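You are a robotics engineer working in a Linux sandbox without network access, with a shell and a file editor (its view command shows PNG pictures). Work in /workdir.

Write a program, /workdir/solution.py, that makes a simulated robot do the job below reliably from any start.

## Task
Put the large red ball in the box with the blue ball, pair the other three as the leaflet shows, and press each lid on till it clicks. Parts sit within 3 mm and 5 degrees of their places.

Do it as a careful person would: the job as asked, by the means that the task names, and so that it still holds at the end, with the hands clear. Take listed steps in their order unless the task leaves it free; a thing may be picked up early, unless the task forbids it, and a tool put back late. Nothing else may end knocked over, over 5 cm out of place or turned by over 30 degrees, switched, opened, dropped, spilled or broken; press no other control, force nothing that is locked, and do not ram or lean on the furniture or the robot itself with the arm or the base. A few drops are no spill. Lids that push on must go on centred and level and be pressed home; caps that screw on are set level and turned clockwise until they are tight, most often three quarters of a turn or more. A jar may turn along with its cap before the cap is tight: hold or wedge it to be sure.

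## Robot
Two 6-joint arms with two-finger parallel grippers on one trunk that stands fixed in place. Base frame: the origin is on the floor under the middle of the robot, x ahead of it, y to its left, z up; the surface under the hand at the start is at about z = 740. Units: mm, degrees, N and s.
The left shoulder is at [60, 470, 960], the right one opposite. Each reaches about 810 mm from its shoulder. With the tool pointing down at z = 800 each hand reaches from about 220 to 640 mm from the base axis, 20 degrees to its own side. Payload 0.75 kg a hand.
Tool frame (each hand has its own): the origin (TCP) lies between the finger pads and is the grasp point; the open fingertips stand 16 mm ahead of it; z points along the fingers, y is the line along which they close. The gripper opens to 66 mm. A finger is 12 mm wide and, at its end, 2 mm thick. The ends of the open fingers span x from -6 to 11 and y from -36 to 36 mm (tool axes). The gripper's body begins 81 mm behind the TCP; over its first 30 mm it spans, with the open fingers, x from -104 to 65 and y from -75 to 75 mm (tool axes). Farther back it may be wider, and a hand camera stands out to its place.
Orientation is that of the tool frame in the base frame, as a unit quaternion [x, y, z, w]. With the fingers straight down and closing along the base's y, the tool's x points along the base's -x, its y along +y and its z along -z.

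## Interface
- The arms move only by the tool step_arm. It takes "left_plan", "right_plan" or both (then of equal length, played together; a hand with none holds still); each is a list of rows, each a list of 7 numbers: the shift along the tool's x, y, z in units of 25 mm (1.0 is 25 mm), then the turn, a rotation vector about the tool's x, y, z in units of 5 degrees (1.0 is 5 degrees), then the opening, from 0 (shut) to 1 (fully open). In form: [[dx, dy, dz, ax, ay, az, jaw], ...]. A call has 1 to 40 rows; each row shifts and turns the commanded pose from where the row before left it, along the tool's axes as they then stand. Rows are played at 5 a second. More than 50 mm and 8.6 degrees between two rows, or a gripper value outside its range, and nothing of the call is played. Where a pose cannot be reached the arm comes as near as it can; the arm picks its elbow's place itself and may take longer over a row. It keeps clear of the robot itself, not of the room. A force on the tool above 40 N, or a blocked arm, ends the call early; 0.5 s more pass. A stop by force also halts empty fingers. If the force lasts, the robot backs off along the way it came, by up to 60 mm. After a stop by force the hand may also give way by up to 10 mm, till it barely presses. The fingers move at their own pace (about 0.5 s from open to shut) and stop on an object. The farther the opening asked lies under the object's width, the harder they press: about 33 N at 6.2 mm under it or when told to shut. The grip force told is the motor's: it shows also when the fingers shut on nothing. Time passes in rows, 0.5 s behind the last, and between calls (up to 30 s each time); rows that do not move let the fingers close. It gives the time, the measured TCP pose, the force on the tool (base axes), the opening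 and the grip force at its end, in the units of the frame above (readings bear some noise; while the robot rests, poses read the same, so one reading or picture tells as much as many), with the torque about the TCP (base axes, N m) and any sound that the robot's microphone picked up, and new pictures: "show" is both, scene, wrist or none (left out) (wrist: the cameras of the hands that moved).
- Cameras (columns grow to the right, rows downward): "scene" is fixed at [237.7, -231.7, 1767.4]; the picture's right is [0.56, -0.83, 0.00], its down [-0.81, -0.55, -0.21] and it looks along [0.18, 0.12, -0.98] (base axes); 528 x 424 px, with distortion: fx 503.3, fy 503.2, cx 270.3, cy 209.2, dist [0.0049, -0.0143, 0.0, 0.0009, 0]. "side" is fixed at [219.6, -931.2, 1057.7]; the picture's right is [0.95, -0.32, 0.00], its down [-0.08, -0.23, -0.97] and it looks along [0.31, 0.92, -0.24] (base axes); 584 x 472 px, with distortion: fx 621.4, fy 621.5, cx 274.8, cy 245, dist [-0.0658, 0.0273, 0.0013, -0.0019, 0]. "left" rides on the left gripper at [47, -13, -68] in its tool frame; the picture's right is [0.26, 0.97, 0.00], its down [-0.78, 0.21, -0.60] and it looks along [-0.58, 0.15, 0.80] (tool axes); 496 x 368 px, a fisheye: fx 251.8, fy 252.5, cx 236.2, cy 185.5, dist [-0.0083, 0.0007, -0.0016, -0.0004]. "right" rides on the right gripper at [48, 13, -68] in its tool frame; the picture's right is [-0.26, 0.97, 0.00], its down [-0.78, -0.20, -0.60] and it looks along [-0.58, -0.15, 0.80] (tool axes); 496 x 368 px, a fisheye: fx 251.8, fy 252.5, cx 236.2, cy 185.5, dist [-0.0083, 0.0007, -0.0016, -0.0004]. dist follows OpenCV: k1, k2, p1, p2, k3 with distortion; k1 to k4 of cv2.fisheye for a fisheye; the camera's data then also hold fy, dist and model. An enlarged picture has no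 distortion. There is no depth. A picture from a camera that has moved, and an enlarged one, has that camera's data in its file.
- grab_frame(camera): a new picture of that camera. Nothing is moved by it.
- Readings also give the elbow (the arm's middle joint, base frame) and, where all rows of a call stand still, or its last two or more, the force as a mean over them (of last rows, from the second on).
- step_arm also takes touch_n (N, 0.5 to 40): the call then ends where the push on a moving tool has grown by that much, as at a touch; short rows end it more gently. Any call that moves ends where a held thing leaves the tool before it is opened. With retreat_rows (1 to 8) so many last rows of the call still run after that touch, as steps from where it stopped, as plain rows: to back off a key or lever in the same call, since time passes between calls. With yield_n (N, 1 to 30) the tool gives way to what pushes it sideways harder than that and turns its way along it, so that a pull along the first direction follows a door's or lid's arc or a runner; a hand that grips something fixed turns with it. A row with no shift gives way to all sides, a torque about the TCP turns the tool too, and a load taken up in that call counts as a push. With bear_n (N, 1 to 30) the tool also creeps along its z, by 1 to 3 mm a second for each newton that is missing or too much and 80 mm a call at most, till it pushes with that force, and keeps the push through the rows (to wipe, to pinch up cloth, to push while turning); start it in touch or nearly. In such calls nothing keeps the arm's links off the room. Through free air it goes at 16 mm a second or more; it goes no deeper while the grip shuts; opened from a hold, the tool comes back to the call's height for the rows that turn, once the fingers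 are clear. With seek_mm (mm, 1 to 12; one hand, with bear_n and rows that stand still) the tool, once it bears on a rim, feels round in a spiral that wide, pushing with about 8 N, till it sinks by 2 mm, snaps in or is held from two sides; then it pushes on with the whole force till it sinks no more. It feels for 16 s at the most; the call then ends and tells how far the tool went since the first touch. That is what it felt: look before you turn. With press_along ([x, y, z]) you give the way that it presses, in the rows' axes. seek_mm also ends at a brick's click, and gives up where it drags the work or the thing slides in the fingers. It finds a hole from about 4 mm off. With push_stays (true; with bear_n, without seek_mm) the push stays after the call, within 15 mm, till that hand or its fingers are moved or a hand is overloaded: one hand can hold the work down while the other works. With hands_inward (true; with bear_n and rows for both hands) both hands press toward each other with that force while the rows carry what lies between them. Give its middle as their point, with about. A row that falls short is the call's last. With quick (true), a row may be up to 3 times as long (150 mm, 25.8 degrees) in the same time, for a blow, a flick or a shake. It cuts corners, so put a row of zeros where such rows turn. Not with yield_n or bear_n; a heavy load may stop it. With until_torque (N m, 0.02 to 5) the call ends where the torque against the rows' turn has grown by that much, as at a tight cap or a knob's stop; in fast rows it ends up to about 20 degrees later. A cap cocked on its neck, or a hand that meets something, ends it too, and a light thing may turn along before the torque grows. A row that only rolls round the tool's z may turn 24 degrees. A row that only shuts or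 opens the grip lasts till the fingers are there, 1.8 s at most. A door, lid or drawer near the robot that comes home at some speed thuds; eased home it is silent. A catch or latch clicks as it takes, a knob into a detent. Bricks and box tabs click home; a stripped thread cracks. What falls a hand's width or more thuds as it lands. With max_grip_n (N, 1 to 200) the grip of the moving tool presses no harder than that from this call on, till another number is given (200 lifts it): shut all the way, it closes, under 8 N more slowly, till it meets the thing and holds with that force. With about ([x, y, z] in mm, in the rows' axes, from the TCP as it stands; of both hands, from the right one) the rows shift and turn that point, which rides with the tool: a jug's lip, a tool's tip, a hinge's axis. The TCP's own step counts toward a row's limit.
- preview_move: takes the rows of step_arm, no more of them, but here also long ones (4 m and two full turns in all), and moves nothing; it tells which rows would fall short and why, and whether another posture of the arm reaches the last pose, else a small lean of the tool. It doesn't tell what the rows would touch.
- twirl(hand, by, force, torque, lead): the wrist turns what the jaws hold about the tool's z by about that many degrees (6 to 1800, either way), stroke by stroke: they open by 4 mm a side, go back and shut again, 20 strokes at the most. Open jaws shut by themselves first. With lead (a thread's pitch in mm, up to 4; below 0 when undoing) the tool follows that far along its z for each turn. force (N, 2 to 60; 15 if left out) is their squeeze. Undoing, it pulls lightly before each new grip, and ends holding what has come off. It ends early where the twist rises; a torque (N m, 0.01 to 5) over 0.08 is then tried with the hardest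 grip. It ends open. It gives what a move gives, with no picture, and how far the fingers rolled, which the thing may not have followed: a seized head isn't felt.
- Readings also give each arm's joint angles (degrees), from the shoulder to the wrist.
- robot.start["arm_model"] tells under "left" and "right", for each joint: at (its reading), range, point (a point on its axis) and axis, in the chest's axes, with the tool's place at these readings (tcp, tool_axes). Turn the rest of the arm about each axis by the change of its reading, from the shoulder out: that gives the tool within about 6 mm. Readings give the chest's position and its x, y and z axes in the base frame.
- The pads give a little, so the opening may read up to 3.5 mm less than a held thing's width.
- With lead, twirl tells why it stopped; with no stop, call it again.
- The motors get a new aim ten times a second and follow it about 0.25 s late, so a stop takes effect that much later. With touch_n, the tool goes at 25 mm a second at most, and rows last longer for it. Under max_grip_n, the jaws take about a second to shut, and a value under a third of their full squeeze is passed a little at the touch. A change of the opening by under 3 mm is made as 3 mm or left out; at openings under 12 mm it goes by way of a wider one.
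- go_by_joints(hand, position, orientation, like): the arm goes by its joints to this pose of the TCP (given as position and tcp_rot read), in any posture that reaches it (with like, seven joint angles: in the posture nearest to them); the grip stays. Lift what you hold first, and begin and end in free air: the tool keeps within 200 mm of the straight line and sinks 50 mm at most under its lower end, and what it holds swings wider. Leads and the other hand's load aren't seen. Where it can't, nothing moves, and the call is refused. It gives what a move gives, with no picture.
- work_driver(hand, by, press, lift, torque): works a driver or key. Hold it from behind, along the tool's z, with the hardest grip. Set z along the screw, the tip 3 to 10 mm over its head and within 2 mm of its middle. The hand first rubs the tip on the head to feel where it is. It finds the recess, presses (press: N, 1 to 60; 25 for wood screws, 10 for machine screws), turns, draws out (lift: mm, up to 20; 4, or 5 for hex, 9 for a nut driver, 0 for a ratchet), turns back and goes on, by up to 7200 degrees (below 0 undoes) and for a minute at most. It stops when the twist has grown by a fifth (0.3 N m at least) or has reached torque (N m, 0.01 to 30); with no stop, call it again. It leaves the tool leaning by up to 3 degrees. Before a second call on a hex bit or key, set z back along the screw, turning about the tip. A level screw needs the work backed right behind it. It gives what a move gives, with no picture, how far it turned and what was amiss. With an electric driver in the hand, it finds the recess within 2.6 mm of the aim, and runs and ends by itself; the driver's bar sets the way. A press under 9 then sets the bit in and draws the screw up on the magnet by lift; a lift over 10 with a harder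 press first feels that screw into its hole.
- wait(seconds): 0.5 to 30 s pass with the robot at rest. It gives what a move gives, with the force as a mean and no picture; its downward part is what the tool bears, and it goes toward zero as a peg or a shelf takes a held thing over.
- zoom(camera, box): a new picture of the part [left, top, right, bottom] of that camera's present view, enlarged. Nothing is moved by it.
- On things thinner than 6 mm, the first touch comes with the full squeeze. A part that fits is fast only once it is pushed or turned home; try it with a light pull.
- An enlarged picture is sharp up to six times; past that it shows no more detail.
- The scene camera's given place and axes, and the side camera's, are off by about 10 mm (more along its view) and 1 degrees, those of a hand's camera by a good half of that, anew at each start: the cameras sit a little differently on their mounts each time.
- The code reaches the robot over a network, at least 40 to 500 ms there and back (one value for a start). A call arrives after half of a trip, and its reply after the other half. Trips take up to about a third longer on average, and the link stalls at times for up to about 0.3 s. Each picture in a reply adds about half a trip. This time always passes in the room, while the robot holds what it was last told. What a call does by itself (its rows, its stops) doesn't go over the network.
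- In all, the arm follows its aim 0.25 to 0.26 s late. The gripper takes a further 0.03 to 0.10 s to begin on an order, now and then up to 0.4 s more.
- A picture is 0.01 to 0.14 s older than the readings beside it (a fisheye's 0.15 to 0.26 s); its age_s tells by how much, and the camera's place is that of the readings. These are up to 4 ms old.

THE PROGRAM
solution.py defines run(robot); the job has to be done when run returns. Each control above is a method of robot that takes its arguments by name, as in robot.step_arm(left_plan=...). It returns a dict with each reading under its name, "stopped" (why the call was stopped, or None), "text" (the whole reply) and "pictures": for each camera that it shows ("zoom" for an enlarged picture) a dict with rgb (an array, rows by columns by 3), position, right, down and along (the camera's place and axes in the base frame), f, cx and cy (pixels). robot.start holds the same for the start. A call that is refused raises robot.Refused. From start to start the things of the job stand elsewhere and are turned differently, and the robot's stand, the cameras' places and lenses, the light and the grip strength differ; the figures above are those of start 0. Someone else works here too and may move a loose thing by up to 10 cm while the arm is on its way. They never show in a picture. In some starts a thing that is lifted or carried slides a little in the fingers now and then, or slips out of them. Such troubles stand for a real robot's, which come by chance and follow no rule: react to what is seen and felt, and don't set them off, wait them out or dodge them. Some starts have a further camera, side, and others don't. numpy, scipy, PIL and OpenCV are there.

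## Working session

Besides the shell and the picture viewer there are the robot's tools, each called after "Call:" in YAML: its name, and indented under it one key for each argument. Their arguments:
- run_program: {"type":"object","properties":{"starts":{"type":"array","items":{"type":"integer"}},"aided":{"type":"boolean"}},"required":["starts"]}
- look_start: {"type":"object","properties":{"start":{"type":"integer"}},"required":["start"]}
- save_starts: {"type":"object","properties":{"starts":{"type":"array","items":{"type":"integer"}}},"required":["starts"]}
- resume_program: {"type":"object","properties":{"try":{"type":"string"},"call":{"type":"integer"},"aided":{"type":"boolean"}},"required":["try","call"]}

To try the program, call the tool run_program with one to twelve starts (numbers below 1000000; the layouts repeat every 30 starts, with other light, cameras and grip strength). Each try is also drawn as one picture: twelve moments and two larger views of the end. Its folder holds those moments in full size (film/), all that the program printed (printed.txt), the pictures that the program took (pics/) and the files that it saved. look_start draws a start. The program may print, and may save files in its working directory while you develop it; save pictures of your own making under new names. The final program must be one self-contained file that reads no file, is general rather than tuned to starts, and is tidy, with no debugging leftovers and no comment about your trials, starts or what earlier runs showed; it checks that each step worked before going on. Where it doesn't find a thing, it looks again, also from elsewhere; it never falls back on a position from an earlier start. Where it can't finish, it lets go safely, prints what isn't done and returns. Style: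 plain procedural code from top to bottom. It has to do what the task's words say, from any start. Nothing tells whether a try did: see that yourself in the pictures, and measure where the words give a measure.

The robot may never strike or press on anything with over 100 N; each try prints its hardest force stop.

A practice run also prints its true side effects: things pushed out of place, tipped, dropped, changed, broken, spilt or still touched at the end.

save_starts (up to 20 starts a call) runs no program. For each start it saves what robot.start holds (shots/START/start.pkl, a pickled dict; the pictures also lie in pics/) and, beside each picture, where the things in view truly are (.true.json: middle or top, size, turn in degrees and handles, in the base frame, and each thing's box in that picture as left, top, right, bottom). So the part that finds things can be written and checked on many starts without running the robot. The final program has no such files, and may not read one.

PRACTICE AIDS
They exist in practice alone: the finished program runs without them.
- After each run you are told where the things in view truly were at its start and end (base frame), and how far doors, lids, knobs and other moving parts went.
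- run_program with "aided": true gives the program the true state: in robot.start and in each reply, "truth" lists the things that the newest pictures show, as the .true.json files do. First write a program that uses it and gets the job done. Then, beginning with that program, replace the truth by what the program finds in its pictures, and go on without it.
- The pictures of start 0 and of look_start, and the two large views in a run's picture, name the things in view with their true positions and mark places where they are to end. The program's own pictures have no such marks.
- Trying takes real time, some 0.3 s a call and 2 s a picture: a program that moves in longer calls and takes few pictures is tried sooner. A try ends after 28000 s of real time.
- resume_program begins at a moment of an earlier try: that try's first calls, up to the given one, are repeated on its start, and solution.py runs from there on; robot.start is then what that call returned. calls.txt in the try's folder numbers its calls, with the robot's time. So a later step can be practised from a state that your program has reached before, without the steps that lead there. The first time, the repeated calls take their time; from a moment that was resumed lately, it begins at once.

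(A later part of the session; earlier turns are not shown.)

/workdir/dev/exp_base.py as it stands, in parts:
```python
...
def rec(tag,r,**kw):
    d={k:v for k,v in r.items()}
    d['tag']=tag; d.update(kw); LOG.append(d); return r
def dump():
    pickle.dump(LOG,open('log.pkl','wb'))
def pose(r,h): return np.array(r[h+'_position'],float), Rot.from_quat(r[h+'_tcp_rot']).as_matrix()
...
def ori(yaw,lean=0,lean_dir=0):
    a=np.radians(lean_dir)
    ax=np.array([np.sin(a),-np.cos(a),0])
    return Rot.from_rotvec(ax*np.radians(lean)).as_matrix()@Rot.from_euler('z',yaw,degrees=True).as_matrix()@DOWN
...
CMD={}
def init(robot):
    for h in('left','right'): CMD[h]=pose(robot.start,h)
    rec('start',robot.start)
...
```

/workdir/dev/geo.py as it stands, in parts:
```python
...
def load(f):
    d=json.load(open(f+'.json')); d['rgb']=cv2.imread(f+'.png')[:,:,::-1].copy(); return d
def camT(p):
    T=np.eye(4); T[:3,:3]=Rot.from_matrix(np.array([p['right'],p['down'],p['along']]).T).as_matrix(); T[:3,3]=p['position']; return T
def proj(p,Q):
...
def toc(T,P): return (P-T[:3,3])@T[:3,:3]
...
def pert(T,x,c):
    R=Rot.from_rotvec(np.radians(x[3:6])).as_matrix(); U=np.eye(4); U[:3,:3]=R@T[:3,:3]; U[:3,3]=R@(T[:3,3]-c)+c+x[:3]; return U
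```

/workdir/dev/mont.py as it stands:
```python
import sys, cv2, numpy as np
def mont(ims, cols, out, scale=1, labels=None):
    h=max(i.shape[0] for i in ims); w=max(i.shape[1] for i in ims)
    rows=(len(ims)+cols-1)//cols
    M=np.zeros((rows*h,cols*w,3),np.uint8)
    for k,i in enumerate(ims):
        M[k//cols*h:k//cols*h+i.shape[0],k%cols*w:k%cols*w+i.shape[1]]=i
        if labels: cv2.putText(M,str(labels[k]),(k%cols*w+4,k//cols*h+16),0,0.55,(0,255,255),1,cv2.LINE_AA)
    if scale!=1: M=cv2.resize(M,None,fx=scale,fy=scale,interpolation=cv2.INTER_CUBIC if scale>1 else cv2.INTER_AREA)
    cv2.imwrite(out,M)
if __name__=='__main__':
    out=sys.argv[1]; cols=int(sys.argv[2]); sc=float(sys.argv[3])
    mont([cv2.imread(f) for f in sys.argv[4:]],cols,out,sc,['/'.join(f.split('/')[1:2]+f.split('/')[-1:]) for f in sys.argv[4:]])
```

View /workdir/tmp/c.png

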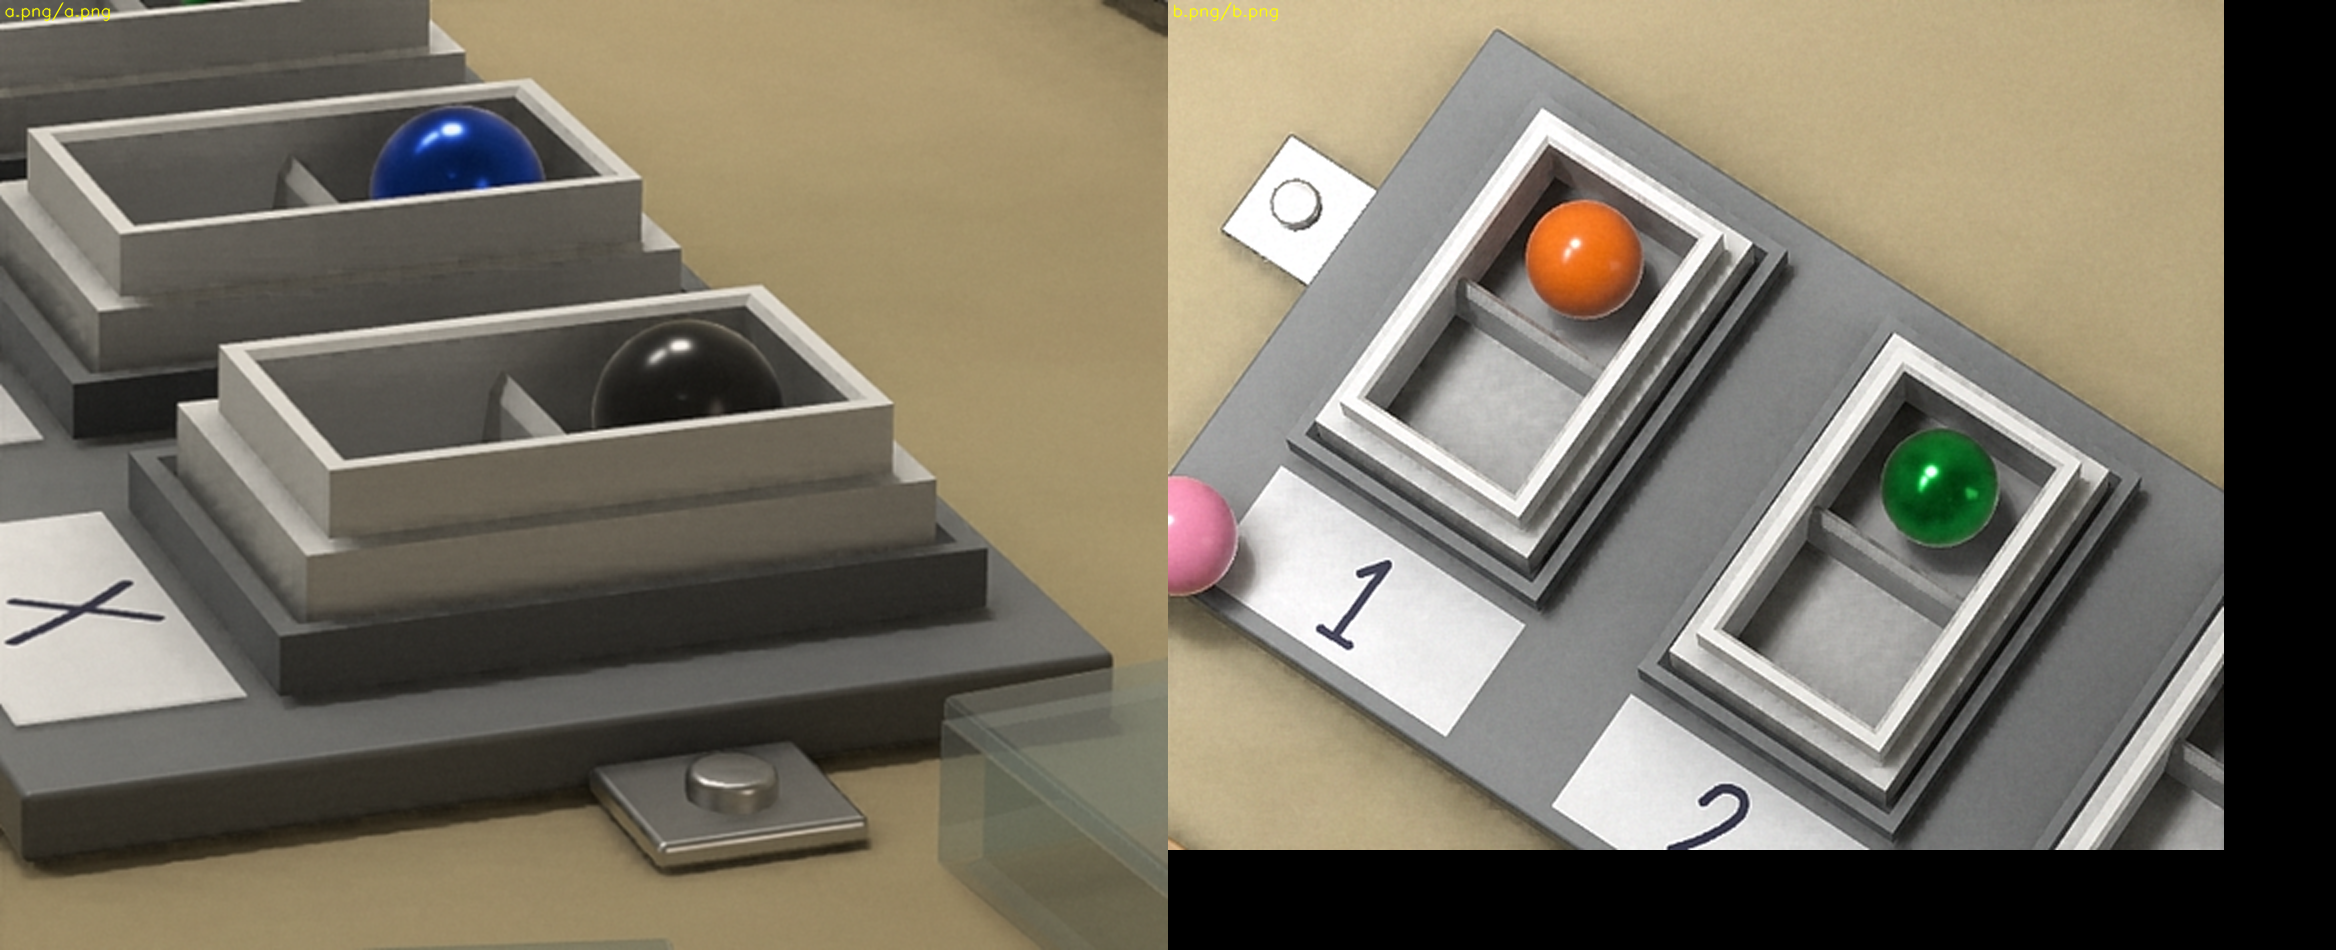

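```bash
cd /workdir/dev; cat > g2.py <<'E'
from geo import *
R='/workdir/runs/004_start0/pics/'
a=load(R+'005_zoom'); b=load(R+'007_zoom')
names=dict(ax=33.5,ay=20.5,bx=30,by=17,zs=22,px=41,py=28,zp=14,x0=-80,x1=50,Y=165,l0=-75,l1=-45,ly=27,zd=20)
def pts(v):
    globals().update(v)
    A=[];B=[]
    X,T,W,O=-120,-40,40,120
    for y,q in((X,[(330,470),(893,404),(762,285),(219,346)]),(T,[(121,234),(642,180),(531,79),(27,129)])):
        for (i,j),u in zip([(-1,-1),(1,-1),(1,1),(-1,1)],q): A.append((i*ax,y+j*ay,30,*u))
    A+=[(-37,X-24,zs,307,556),(37,X-24,zs,936,480),(-37,X+24,zs,178,405),(-37,T-24,zs,101,311),(37,T-24,zs,681,249),
     (-px,X-py,zp,280,636),(px,X-py,zp,987,546),(-px,X+py,zp,129,453),(-px,X-py,8,281,696),(px,X-py,8,987,604),(-px,T-py,zp,74,384),(-px,T-py,8,75,438),
     (x0,-Y,8,24,797),(x1,-Y,8,1112,655),(x0,-Y,0,26,863),(l1,X-ly,8,246,695),(l0,X-ly,8,16,725),(l1,X+ly,8,101,512),(l1,T-ly,8,42,439),(0,X+by,zd,505,373)]
    B=[(-ax,W-ay,30,1881,752),(-ax,W+ay,30,1697,634),(ax,W-ay,30,2079,464),(-ax,O-ay,30,1521,516),(-ax,O+ay,30,1340,402),(ax,O-ay,30,1724,233),
     (-bx,W+by,30,1720,629),(-bx,W-by,30,1877,729),(bx,W-by,30,2058,468),(bx,W+by,30,1904,371),
     (-37,W-24,zs,1886,790),(-37,W+24,zs,1669,652),(37,W-24,zs,2109,470),(37,W+24,zs,1895,334),(-37,O-24,zs,1529,556),(-37,O+24,zs,1316,420),(37,O-24,zs,1753,242),(37,O+24,zs,1542,108),
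     (-px,W-py,zp,1893,831),(-px,W+py,zp,1639,669),(px,W-py,zp,2141,478),(x1,Y,8,1497,30),(l1,O+ly,8,1282,466),(l1,O-ly,8,1525,626),(l0,O-ly,8,1447,736),(l1,W+ly,8,1632,695),(l0,W+ly,8,1552,805)]
    A=np.array(A,float);B=np.array(B,float);B[:,3]-=1168
    return A,B
c=np.array([485,-90,740.])
def res(x):
    A,B=pts(dict(zip(names,x[12:]))); r=[]
    for p,D,y in((a,A,x[:6]),(b,B,x[6:12])):
        r+=[(proj(p,toc(pert(camT(p),y,camT(p)[:3,3]),D[:,:3]+c))-(D[:,3:]-.5)/2).ravel(), y[:3]/40,y[3:]/3]
    return np.concatenate(r)
s=least_squares(res,np.r_[np.zeros(12),list(names.values())])
print(s.x[:12].round(2),{k:round(v,2) for k,v in zip(names,s.x[12:].tolist())},np.abs(s.fun).max(),s.fun.std())
E
python3 g2.py
```

```text
[-0.88 -2.9   3.49 -0.04 -0.51 -0.38 -8.82  1.67  8.08  0.32  0.47 -0.27] {'ax': 33.22, 'ay': 20.19, 'bx': 29.98, 'by': 17.09, 'zs': 21.9, 'px': 41.48, 'py': 28.41, 'zp': 14.91, 'x0': -74.95, 'x1': 49.43, 'Y': 165.04, 'l0': -70.99, 'l1': -45.17, 'ly': 27.87, 'zd': 23.98} 1.5210946644527894 0.5149380735586979
```

```bash
cd /workdir; cat >> dev/exp_base.py <<'E'
SH={'left':np.array([60,470,959.85]),'right':np.array([60,-470,959.85])}
L1,L2,L3,OFF=305.85,300.,199.7,11.227
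def Rz(a): return Rot.from_euler('z',a,degrees=True).as_matrix()
def Ry(a): return Rot.from_euler('y',a,degrees=True).as_matrix()
def fk(h,q):
    A=Rz(q[0]);F=A@Ry(q[1]+q[2]);R=F@Rz(q[3])@Ry(q[4])@Rz(q[5])
    return SH[h]+L1*(A@Ry(q[1]+OFF))[:,2]+L2*F[:,2]+L3*R[:,2],R
def ik(h,p,R):
    w=np.array(p)-L3*R[:,2]-SH[h]; d=np.linalg.norm(w)
    if d>L1+L2-1: return None
    q1=np.degrees(np.arctan2(w[1],w[0]))
    e=np.degrees(np.arccos((d*d-L1*L1-L2*L2)/(2*L1*L2)))
    a=np.degrees(np.arccos(w[2]/d)-np.arccos((d*d+L1*L1-L2*L2)/(2*L1*d)))
    q2=a-OFF;q3=e+OFF
    return np.r_[q1,q2,q3,Rot.from_matrix((Rz(q1)@Ry(q2+q3)).T@R).as_euler('ZYZ',degrees=True)]
def qread(r,h):
    q=np.delete(np.array(r[h+'_joint angles']),2)
    return q*[-1,1,1,-1,1,-1] if h=='left' else q
def play(robot,h,qs,jaw=1,tag='',**kw):
    out=[];p,R=CMD[h]
    for q in qs:
        p1,R1=fk(h,q)
        out.append([float(x) for x in[*(R.T@(p1-p)/25),*(Rot.from_matrix(R.T@R1).as_rotvec(degrees=True)/5),jaw]]);p,R=p1,R1
    r=robot.step_arm(**{h+'_plan':out},**kw); CMD[h]=(p,R)
    if r['stopped']: print(tag,r['stopped'])
    return rec(tag,r,cmd=(p,R),hand=h,qc=qs[-1])
def goq(robot,h,q,jaw=1,tag='',hold=2,**kw):
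    q0=ik(h,*CMD[h])
    for n in range(1,200):
        qs=[q0+(q-q0)*i/n for i in range(n+1)];P=[fk(h,x) for x in qs]
        if all(np.linalg.norm(a[0]-b[0])<30 and Rot.from_matrix(a[1].T@b[1]).magnitude()<np.radians(8) for a,b in zip(P,P[1:])): break
    qs=qs[1:]+[q]*hold
    while len(qs)>40: play(robot,h,qs[:30],jaw,'part'); qs=qs[30:]
    return play(robot,h,qs,jaw,tag,**kw)
E
cat dev/exp_base.py - > solution.py <<'E'
def run(robot):
    init(robot)
    rng=np.random.default_rng(1)
    c=np.mean([t['centre'] for t in robot.start['truth'] if t['name']=='sample box'],0); print(c)
    park={'left':[330,400,950],'right':[330,-400,950]}
    for h in park: goq(robot,h,ik(h,park[h],ori(0)),tag='park')
    for h in park:
        r=rec('gbj',robot.go_by_joints(hand=h,position=park[h],orientation=[0,1,0,0]),hand=h,cmd=CMD[h],qc=ik(h,*CMD[h]))
    for h in park:
        sg=1 if h=='left' else -1
        for yaw in (0,180):
            goq(robot,h,ik(h,park[h],ori(yaw-sg*10)),tag='park')
            k=0
            while k<12:
                p=c+[rng.uniform(-60,0),rng.uniform(-100,160)*sg,rng.uniform(60,130) if k else 160]
                q=ik(h,p,ori(yaw+rng.uniform(-25,25),rng.uniform(0,32),rng.uniform(-20,20)))
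                if q is None or q[2]<35 or q[4]<20 or abs(q[5])>165 or (yaw and q[5]*sg<0): continue
                goq(robot,h,q,jaw=[1,.7,.33,1,1,0][k%6],tag='cal',show='wrist');k+=1
            if h=='right' and yaw==180:
                for j in range(6):
                    for d in [1.5,-1.5]:
                        q=q.copy();q[j]-=d*(1 if j<3 else 2);goq(robot,h,q,tag='back%d'%j,show='wrist')
                for j in range(6):
                    for d in [-.3]*6+[.3]*6:
                        q=q.copy();q[j]+=d;goq(robot,h,q,tag='hyst%d'%j,hold=0)
            goq(robot,h,ik(h,park[h],ori(yaw-sg*10)),tag='park')
    dump()
E
```

```text
(no output)
```

Call:
run_program:
  starts: [1,4,11]
  aided: true

```text
start 1: the program ran to its end; ended at 205 s after 144 calls; force stops 0; side effects: none; picture: runs/006_start1/film.png
truly, at the start (base frame, mm): sample box middle [485.0, 130.0, 759.0], turned -90.0 degrees; large ball middle [502.0, 130.0, 763.0], turned -90.0 degrees; sample box middle [485.0, 50.0, 759.0], turned -90.0 degrees; large ball middle [502.0, 50.0, 763.0], turned -90.0 degrees; sample box middle [485.0, -30.0, 759.0], turned -90.0 degrees; large ball middle [502.0, -30.0, 763.0], turned -90.0 degrees; sample box middle [485.0, -110.0, 759.0], turned -90.0 degrees; large ball middle [502.0, -110.0, 763.0], turned -90.0 degrees; large ball middle [439.0, 345.0, 751.0], turned -19.0 degrees; large ball middle [496.0, 290.0, 751.0], turned -35.0 degrees; large ball middle [330.0, 308.0, 751.0], turned 21.0 degrees; large ball middle [317.0, 10.0, 751.0], turned -18.0 degrees; box lid middle [287.0, -23.0, 749.0], turned -169.0 degrees; box lid middle [371.0, -47.0, 749.0], turned -91.0 degrees; box lid middle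 [308.0, -135.0, 749.0], turned -35.0 degrees; box lid middle [506.0, -260.0, 749.0], turned -127.0 degrees
truly, at the end (base frame, mm): sample box middle [485.0, 130.0, 759.0], turned -90.0 degrees; large ball middle [502.0, 130.0, 763.0], turned -90.0 degrees; sample box middle [485.0, 50.0, 759.0], turned -90.0 degrees; large ball middle [502.0, 50.0, 763.0], turned -90.0 degrees; sample box middle [485.0, -30.0, 759.0], turned -90.0 degrees; large ball middle [502.0, -30.0, 763.0], turned -90.0 degrees; sample box middle [485.0, -110.0, 759.0], turned -90.0 degrees; large ball middle [502.0, -110.0, 763.0], turned -90.0 degrees; large ball middle [439.0, 345.0, 751.0], turned -19.0 degrees; large ball middle [496.0, 290.0, 751.0], turned -35.0 degrees; large ball middle [330.0, 308.0, 751.0], turned 21.0 degrees; large ball middle [317.0, 10.0, 751.0], turned -18.0 degrees; box lid middle [287.0, -23.0, 749.0], turned -169.0 degrees; box lid middle [371.0, -47.0, 749.0], turned -91.0 degrees; box lid middle [308.0, -135.0, 749.0], turned -35.0 degrees; box lid middle [506.0, -260.0, 749.0], turned -127.0 degrees
[485.  10. 759.]

start 4: the program ran to its end; ended at 200 s after 144 calls; force stops 0; side effects: none; picture: runs/006_start4/film.png
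truly, at the start (base frame, mm): sample box middle [535.0, 80.0, 759.0], turned -90.0 degrees; large ball middle [552.0, 80.0, 763.0], turned -90.0 degrees; sample box middle [535.0, 0.0, 759.0], turned -90.0 degrees; large ball middle [552.0, 0.0, 763.0], turned -90.0 degrees; sample box middle [535.0, -80.0, 759.0], turned -90.0 degrees; large ball middle [552.0, -80.0, 763.0], turned -90.0 degrees; sample box middle [535.0, -160.0, 759.0], turned -90.0 degrees; large ball middle [552.0, -160.0, 763.0], turned -90.0 degrees; large ball middle [424.0, 24.0, 757.0], turned -26.0 degrees; large ball middle [452.0, 251.0, 751.0], turned -119.0 degrees; large ball middle [393.0, 143.0, 757.0], turned -180.0 degrees; large ball middle [527.0, 191.0, 751.0], turned -171.0 degrees; box lid middle [411.0, -83.0, 749.0], turned -85.0 degrees; box lid middle [434.0, -236.0, 749.0], turned 130.0 degrees; box lid middle [334.0, -313.0, 749.0], turned 97.0 degrees; box lid middle [594.0, -322.0, 749.0], turned -112.0 degrees
truly, at the end (base frame, mm): sample box middle [535.0, 80.0, 759.0], turned -90.0 degrees; large ball middle [552.0, 80.0, 763.0], turned -90.0 degrees; sample box middle [535.0, 0.0, 759.0], turned -90.0 degrees; large ball middle [552.0, 0.0, 763.0], turned -90.0 degrees; sample box middle [535.0, -80.0, 759.0], turned -90.0 degrees; large ball middle [552.0, -80.0, 763.0], turned -90.0 degrees; sample box middle [535.0, -160.0, 759.0], turned -90.0 degrees; large ball middle [552.0, -160.0, 763.0], turned -90.0 degrees; large ball middle [424.0, 24.0, 757.0], turned -26.0 degrees; large ball middle [452.0, 251.0, 751.0], turned -119.0 degrees; large ball middle [393.0, 143.0, 757.0], turned -180.0 degrees; large ball middle [527.0, 191.0, 751.0],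 turned -171.0 degrees; box lid middle [411.0, -83.0, 749.0], turned -85.0 degrees; box lid middle [434.0, -236.0, 749.0], turned 130.0 degrees; box lid middle [334.0, -313.0, 749.0], turned 97.0 degrees; box lid middle [594.0, -322.0, 749.0], turned -112.0 degrees
[535. -40. 759.]

start 11: the program ran to its end; ended at 223 s after 144 calls; force stops 0; side effects: none; picture: runs/006_start11/film.png
truly, at the start (base frame, mm): sample box middle [435.0, 80.0, 759.0], turned -90.0 degrees; large ball middle [452.0, 80.0, 763.0], turned -90.0 degrees; sample box middle [435.0, 0.0, 759.0], turned -90.0 degrees; large ball middle [452.0, 0.0, 763.0], turned -90.0 degrees; sample box middle [435.0, -80.0, 759.0], turned -90.0 degrees; large ball middle [452.0, -80.0, 763.0], turned -90.0 degrees; sample box middle [435.0, -160.0, 759.0], turned -90.0 degrees; large ball middle [452.0, -160.0, 763.0], turned -90.0 degrees; large ball middle [526.0, -6.0, 751.0], turned 113.0 degrees; large ball middle [272.0, 277.0, 751.0], turned -134.0 degrees; large ball middle [485.0, 158.0, 751.0], turned 59.0 degrees; large ball middle [436.0, 141.0, 757.0], turned -34.0 degrees; box lid middle [295.0, -63.0, 749.0], turned -105.0 degrees; box lid middle [293.0, -173.0, 749.0], turned -72.0 degrees; box lid middle [301.0, -280.0, 749.0], turned -18.0 degrees; box lid middle [463.0, -288.0, 749.0], turned -2.0 degrees
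truly, at the end (base frame, mm): sample box middle [435.0, 80.0, 759.0], turned -90.0 degrees; large ball middle [452.0, 80.0, 763.0], turned -90.0 degrees; sample box middle [435.0, 0.0, 759.0], turned -90.0 degrees; large ball middle [452.0, 0.0, 763.0], turned -90.0 degrees; sample box middle [435.0, -80.0, 759.0], turned -90.0 degrees; large ball middle [452.0, -80.0, 763.0], turned -90.0 degrees; sample box middle [435.0, -160.0, 759.0], turned -90.0 degrees; large ball middle [452.0, -160.0, 763.0], turned -90.0 degrees; large ball middle [526.0, -6.0, 751.0], turned 113.0 degrees; large ball middle [272.0, 277.0, 751.0], turned -134.0 degrees; large ball middle [485.0, 158.0, 751.0], turned 59.0 degrees; large ball middle [436.0, 141.0, 757.0], turned -34.0 degrees; box lid middle [295.0, -63.0, 749.0], turned -105.0 degrees; box lid middle [293.0, -173.0, 749.0], turned -72.0 degrees; box lid middle [301.0, -280.0, 749.0], turned -18.0 degrees; box lid middle [463.0, -288.0, 749.0], turned -2.0 degrees
[435. -40. 759.]
```

```bash
cd /workdir; cat > dev/a1.py <<'E'
import sys,glob
from exp_base import *
np.set_printoptions(suppress=True,linewidth=200,precision=2)
L=pickle.load(open(sys.argv[1]+'/log.pkl','rb'))
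prev={h:ik(h,*pose(L[0],h)) for h in SH}
for h in SH: print(prev[h]-qread(L[0],h))
for r in L[1:]:
    h=r['hand'];q=ik(h,*pose(r,h))
    if h=='right' and not r['tag'].startswith('hyst'): print(r['tag'],'dq',(q-prev[h]).round(0).astype(int),'e',r['qc']-q)
    prev[h]=q
for j in range(6):
    print(j,np.array([(r['qc']-ik('right',*pose(r,'right')))[j] for r in L if r['tag']=='hyst%d'%j]))
E
cd dev; python3 a1.py ../runs/*_start4
```

```text
[-0.01  0.02 -0.06  0.1   0.05 -0.1 ]
[ 0.06  0.    0.12 -0.08 -0.14  0.03]
park dq [-35 -15  41   1 -27 -35] e [ 0.06 -0.5   0.36 -0.51 -0.33  0.26]
gbj dq [0 0 0 0 0 0] e [ 0.08 -0.37  0.12 -0.12 -0.2   0.24]
park dq [ 0  0  1  0  0 -9] e [ 0.11 -0.44 -0.39 -0.05 -0.09 -0.47]
cal dq [ 34  58 -79 -10  12  42] e [-0.05 -0.74 -0.85 -0.01 -0.17  0.39]
cal dq [  0   2   7  -3 -14  12] e [-0.19 -0.77  0.01 -0.2  -0.18  0.68]
cal dq [  8   5  -9 -18  12 -21] e [ 0.03 -0.36 -1.37 -0.43  0.28 -0.28]
cal dq [-21 -22  40  18 -29  -6] e [-0.12 -2.01 -0.01 -0.03 -0.29 -0.39]
cal dq [  1  13 -22  12  24  18] e [ 0.31 -0.37 -1.37  0.05  0.41  0.43]
cal dq [  8   8  -8 -12  -8  -2] e [-0.1  -0.42 -1.27 -0.42 -0.   -0.46]
cal dq [ 2 -7  4  4  1  7] e [ 0.15 -2.05 -0.45  0.04  0.16  0.45]
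cal dq [ -6  -6  15   1  -4 -25] e [-0.02 -2.   -0.24 -0.1  -0.04 -0.08]
cal dq [  0 -14  23 -20 -25  23] e [-0.28 -1.92  0.15 -0.2  -0.52  0.47]
cal dq [ -6  13 -21  20  21 -38] e [-0.06 -0.16 -1.61 -0.44  0.55  0.15]
cal dq [ 3  0  0  2  6 16] e [ 0.07 -1.63 -0.65  0.23  0.38  0.38]
cal dq [ 10  17 -31  -3  10  12] e [ 0.11 -0.14 -1.9  -0.17  0.49  0.31]
park dq [-34 -68  81   9  -5 -38] e [-0.25 -1.03 -0.03  0.15 -0.14 -0.44]
park dq [   0    0    0    0    0 -180] e [-0.02 -0.91 -0.19  0.16 -0.09 -0.56]
cal dq [ 24  38 -40 -23 -20  25] e [ 0.11 -0.17 -1.55 -0.26  0.08  0.28]
cal dq [ 0 11 -5  9  5 11] e [-0.2  -0.28 -1.31 -0.14  0.29  0.51]
cal dq [ -3   7 -15  12  17  -3] e [-0.2  -0.26 -1.47  0.13  0.45 -0.49]
cal dq [ -1 -10  19 -13 -19  16] e [-0.17 -1.93 -0.29 -0.51  0.03  0.55]
cal dq [ 17   3  -9 -17   4  -5] e [-0.09 -0.11 -1.59 -0.49  0.34 -0.32]
cal dq [ -9   0   7  -1 -11  26] e [-0.06 -0.42 -0.6  -0.03  0.3   0.21]
cal dq [ -2   3  -9  25  14 -28] e [-0.19 -0.54 -0.9   0.03  0.08 -0.03]
cal dq [  1  -3   8  -9 -18 -11] e [ 0.27 -1.96 -0.35  0.07 -0.17 -0.37]
cal dq [-2 -2  2  7  4 23] e [-0.15 -1.93 -0.42 -0.29  0.01  0.69]
cal dq [  8  22 -40  -3  18 -18] e [ 0.07 -0.1  -2.2  -0.1   0.92 -0.29]
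cal dq [-11 -24  41   9  -9  11] e [-0.03 -1.84 -0.44  0.24  0.14  0.28]
cal dq [  6  -3   9 -24  -9  20] e [ 0.31 -1.83 -0.2  -0.47 -0.09  0.69]
back0 dq [-1  0  0  0  0  0] e [-0.18 -1.65 -0.46 -0.21 -0.01  0.32]
back0 dq [1 0 0 0 0 0] e [ 0.18 -1.64 -0.5  -0.14 -0.09  0.31]
back1 dq [ 0 -1  0  0  0  0] e [ 0.13 -1.73 -0.48 -0.3   0.03  0.11]
back1 dq [0 0 0 0 0 0] e [ 0.18 -0.34 -0.8  -0.27  0.16  0.15]
back2 dq [ 0  0 -1  0  0  0] e [ 0.19 -0.33 -1.44 -0.24  0.39  0.23]
back2 dq [0 0 1 0 0 0] e [ 0.19 -0.39 -0.52  0.23  0.18 -0.03]
back3 dq [ 0  0  0 -3  0  0] e [ 0.15 -0.44 -0.49  0.09  0.11 -0.12]
back3 dq [0 0 0 3 0 0] e [ 0.13 -0.35 -0.65  0.15  0.16 -0.16]
back4 dq [ 0  0  0  0 -3  0] e [ 0.13 -0.45 -0.52  0.19 -0.03 -0.2 ]
back4 dq [0 0 0 0 3 0] e [ 0.15 -0.47 -0.52 -0.25  0.15  0.01]
back5 dq [ 0  0  0  0  0 -3] e [ 0.15 -0.45 -0.61  0.05  0.25 -0.16]
back5 dq [0 0 0 0 0 2] e [ 0.16 -0.5  -0.54 -0.28  0.03  0.53]
park dq [-28 -42  31  28  23 -65] e [-0.51 -1.02 -0.17  0.32  0.21 -0.65]
0 [-0.12 -0.35 -0.26 -0.17 -0.42 -0.31  0.02  0.25  0.33  0.21  0.29  0.38]
1 [-0.85 -1.15 -1.44 -1.74 -1.88 -1.78 -1.44 -1.19 -0.88 -0.59 -0.22 -0.2 ]
2 [-0.97 -1.12 -1.02 -0.88 -0.96 -0.88 -0.7  -0.42 -0.2  -0.21 -0.49 -0.18]
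3 [ 0.19  0.02 -0.1  -0.54  0.09 -0.2   0.11  0.08  0.13  0.47 -0.17 -0.21]
4 [-0.37 -0.31 -0.43  0.22 -0.15 -0.35 -0.01  0.37  0.3   0.6   0.36  0.52]
5 [-0.29 -0.56 -0.86 -0.61 -0.89 -0.71 -0.37 -0.02  0.26  0.16  0.46  0.38]
```

```bash
cd /workdir; cat dev/exp_base.py - > solution.py <<'E'
def px(p,P):
    q=np.array([p['right'],p['down'],p['along']])@(P-p['position']); return np.array([p['cx'],p['cy']])+p['f']*q[:2]/q[2]
def run(robot):
    init(robot); h='right'
    s=robot.start['pictures']['side']
    p=np.array([365,-490,1050.])
    for yaw in (-18,72,162):
        for jaw in (0.33,1):
            goq(robot,h,ik(h,p,ori(yaw)),jaw=jaw,hold=4,tag='m')
            if jaw<1:
                u=px(s,p+[0,0,10]); rec('zoom',robot.zoom(camera='side',box=[int(u[0]-62),int(u[1]-50),int(u[0]+62),int(u[1]+50)]))
        goq(robot,h,ik(h,p-[0,0,90],ori(yaw)),jaw=1,hold=4,tag='m')
        u=px(s,p); rec('zoom',robot.zoom(camera='side',box=[int(u[0]-175),0,int(u[0]+175),283]))
    dump()
E
```

```text
(no output)
```

Call:
run_program:
  starts: [0]

```text
start 0: the program ran to its end; ended at 24 s after 15 calls; force stops 0; side effects: none; picture: runs/007_start0/film.png
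truly, at the start (base frame, mm): sample box middle [485.0, 30.0, 759.0], turned -90.0 degrees; large ball middle [502.0, 30.0, 763.0], turned -90.0 degrees; sample box middle [485.0, -50.0, 759.0], turned -90.0 degrees; large ball middle [502.0, -50.0, 763.0], turned -90.0 degrees; sample box middle [485.0, -130.0, 759.0], turned -90.0 degrees; large ball middle [502.0, -130.0, 763.0], turned -90.0 degrees; sample box middle [485.0, -210.0, 759.0], turned -90.0 degrees; large ball middle [502.0, -210.0, 763.0], turned -90.0 degrees; large ball middle [326.0, -252.0, 751.0], turned 107.0 degrees; large ball middle [266.0, -34.0, 751.0], turned -162.0 degrees; large ball middle [393.0, -124.0, 751.0], turned -92.0 degrees; large ball middle [416.0, 63.0, 759.0], turned 115.0 degrees; box lid middle [492.0, 176.0, 749.0], turned -94.0 degrees; box lid middle [320.0, -156.0, 749.0], turned -69.0 degrees; box lid middle [413.0, -344.0, 749.0], turned 77.0 degrees; box lid middle [529.0, -318.0, 749.0], turned 5.0 degrees
truly, at the end (base frame, mm): sample box middle [485.0, 30.0, 759.0], turned -90.0 degrees; large ball middle [502.0, 30.0, 763.0], turned -90.0 degrees; sample box middle [485.0, -50.0, 759.0], turned -90.0 degrees; large ball middle [502.0, -50.0, 763.0], turned -90.0 degrees; sample box middle [485.0, -130.0, 759.0], turned -90.0 degrees; large ball middle [502.0, -130.0, 763.0], turned -90.0 degrees; sample box middle [485.0, -210.0, 759.0], turned -90.0 degrees; large ball middle [502.0, -210.0, 763.0], turned -90.0 degrees; large ball middle [326.0, -252.0, 751.0], turned 107.0 degrees; large ball middle [266.0, -34.0, 751.0], turned -162.0 degrees; large ball middle [393.0, -124.0, 751.0], turned -92.0 degrees; large ball middle [416.0, 63.0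, 759.0], turned 115.0 degrees; box lid middle [492.0, 176.0, 749.0], turned -94.0 degrees; box lid middle [320.0, -156.0, 749.0], turned -69.0 degrees; box lid middle [413.0, -344.0, 749.0], turned 77.0 degrees; box lid middle [529.0, -318.0, 749.0], turned 5.0 degrees
```

```bash
cd /workdir; d=$(ls -d runs/* | tail -1); for f in $d/pics/*zoom.json; do python3 -c "
import json,sys;d=json.load(open('$f'));print(d['f'],d['cx'],d['cy'])"; done;  python3 - <<E
import cv2,glob,sys,numpy as np
sys.path.insert(0,'dev')
from mont import mont
f=sorted(glob.glob('$d/pics/*zoom.png'))
mont([(255*(cv2.imread(x)/255)**.6).astype(np.uint8) for x in f[::2]+f[1::2]],3,'tmp/a.png')
E
```

```text
2902.3 299.5 985.3
1021.0 294.1 410.8
2902.3 299.5 985.3
1021.0 294.1 410.8
2902.3 299.5 985.3
1021.0 294.1 410.8
```

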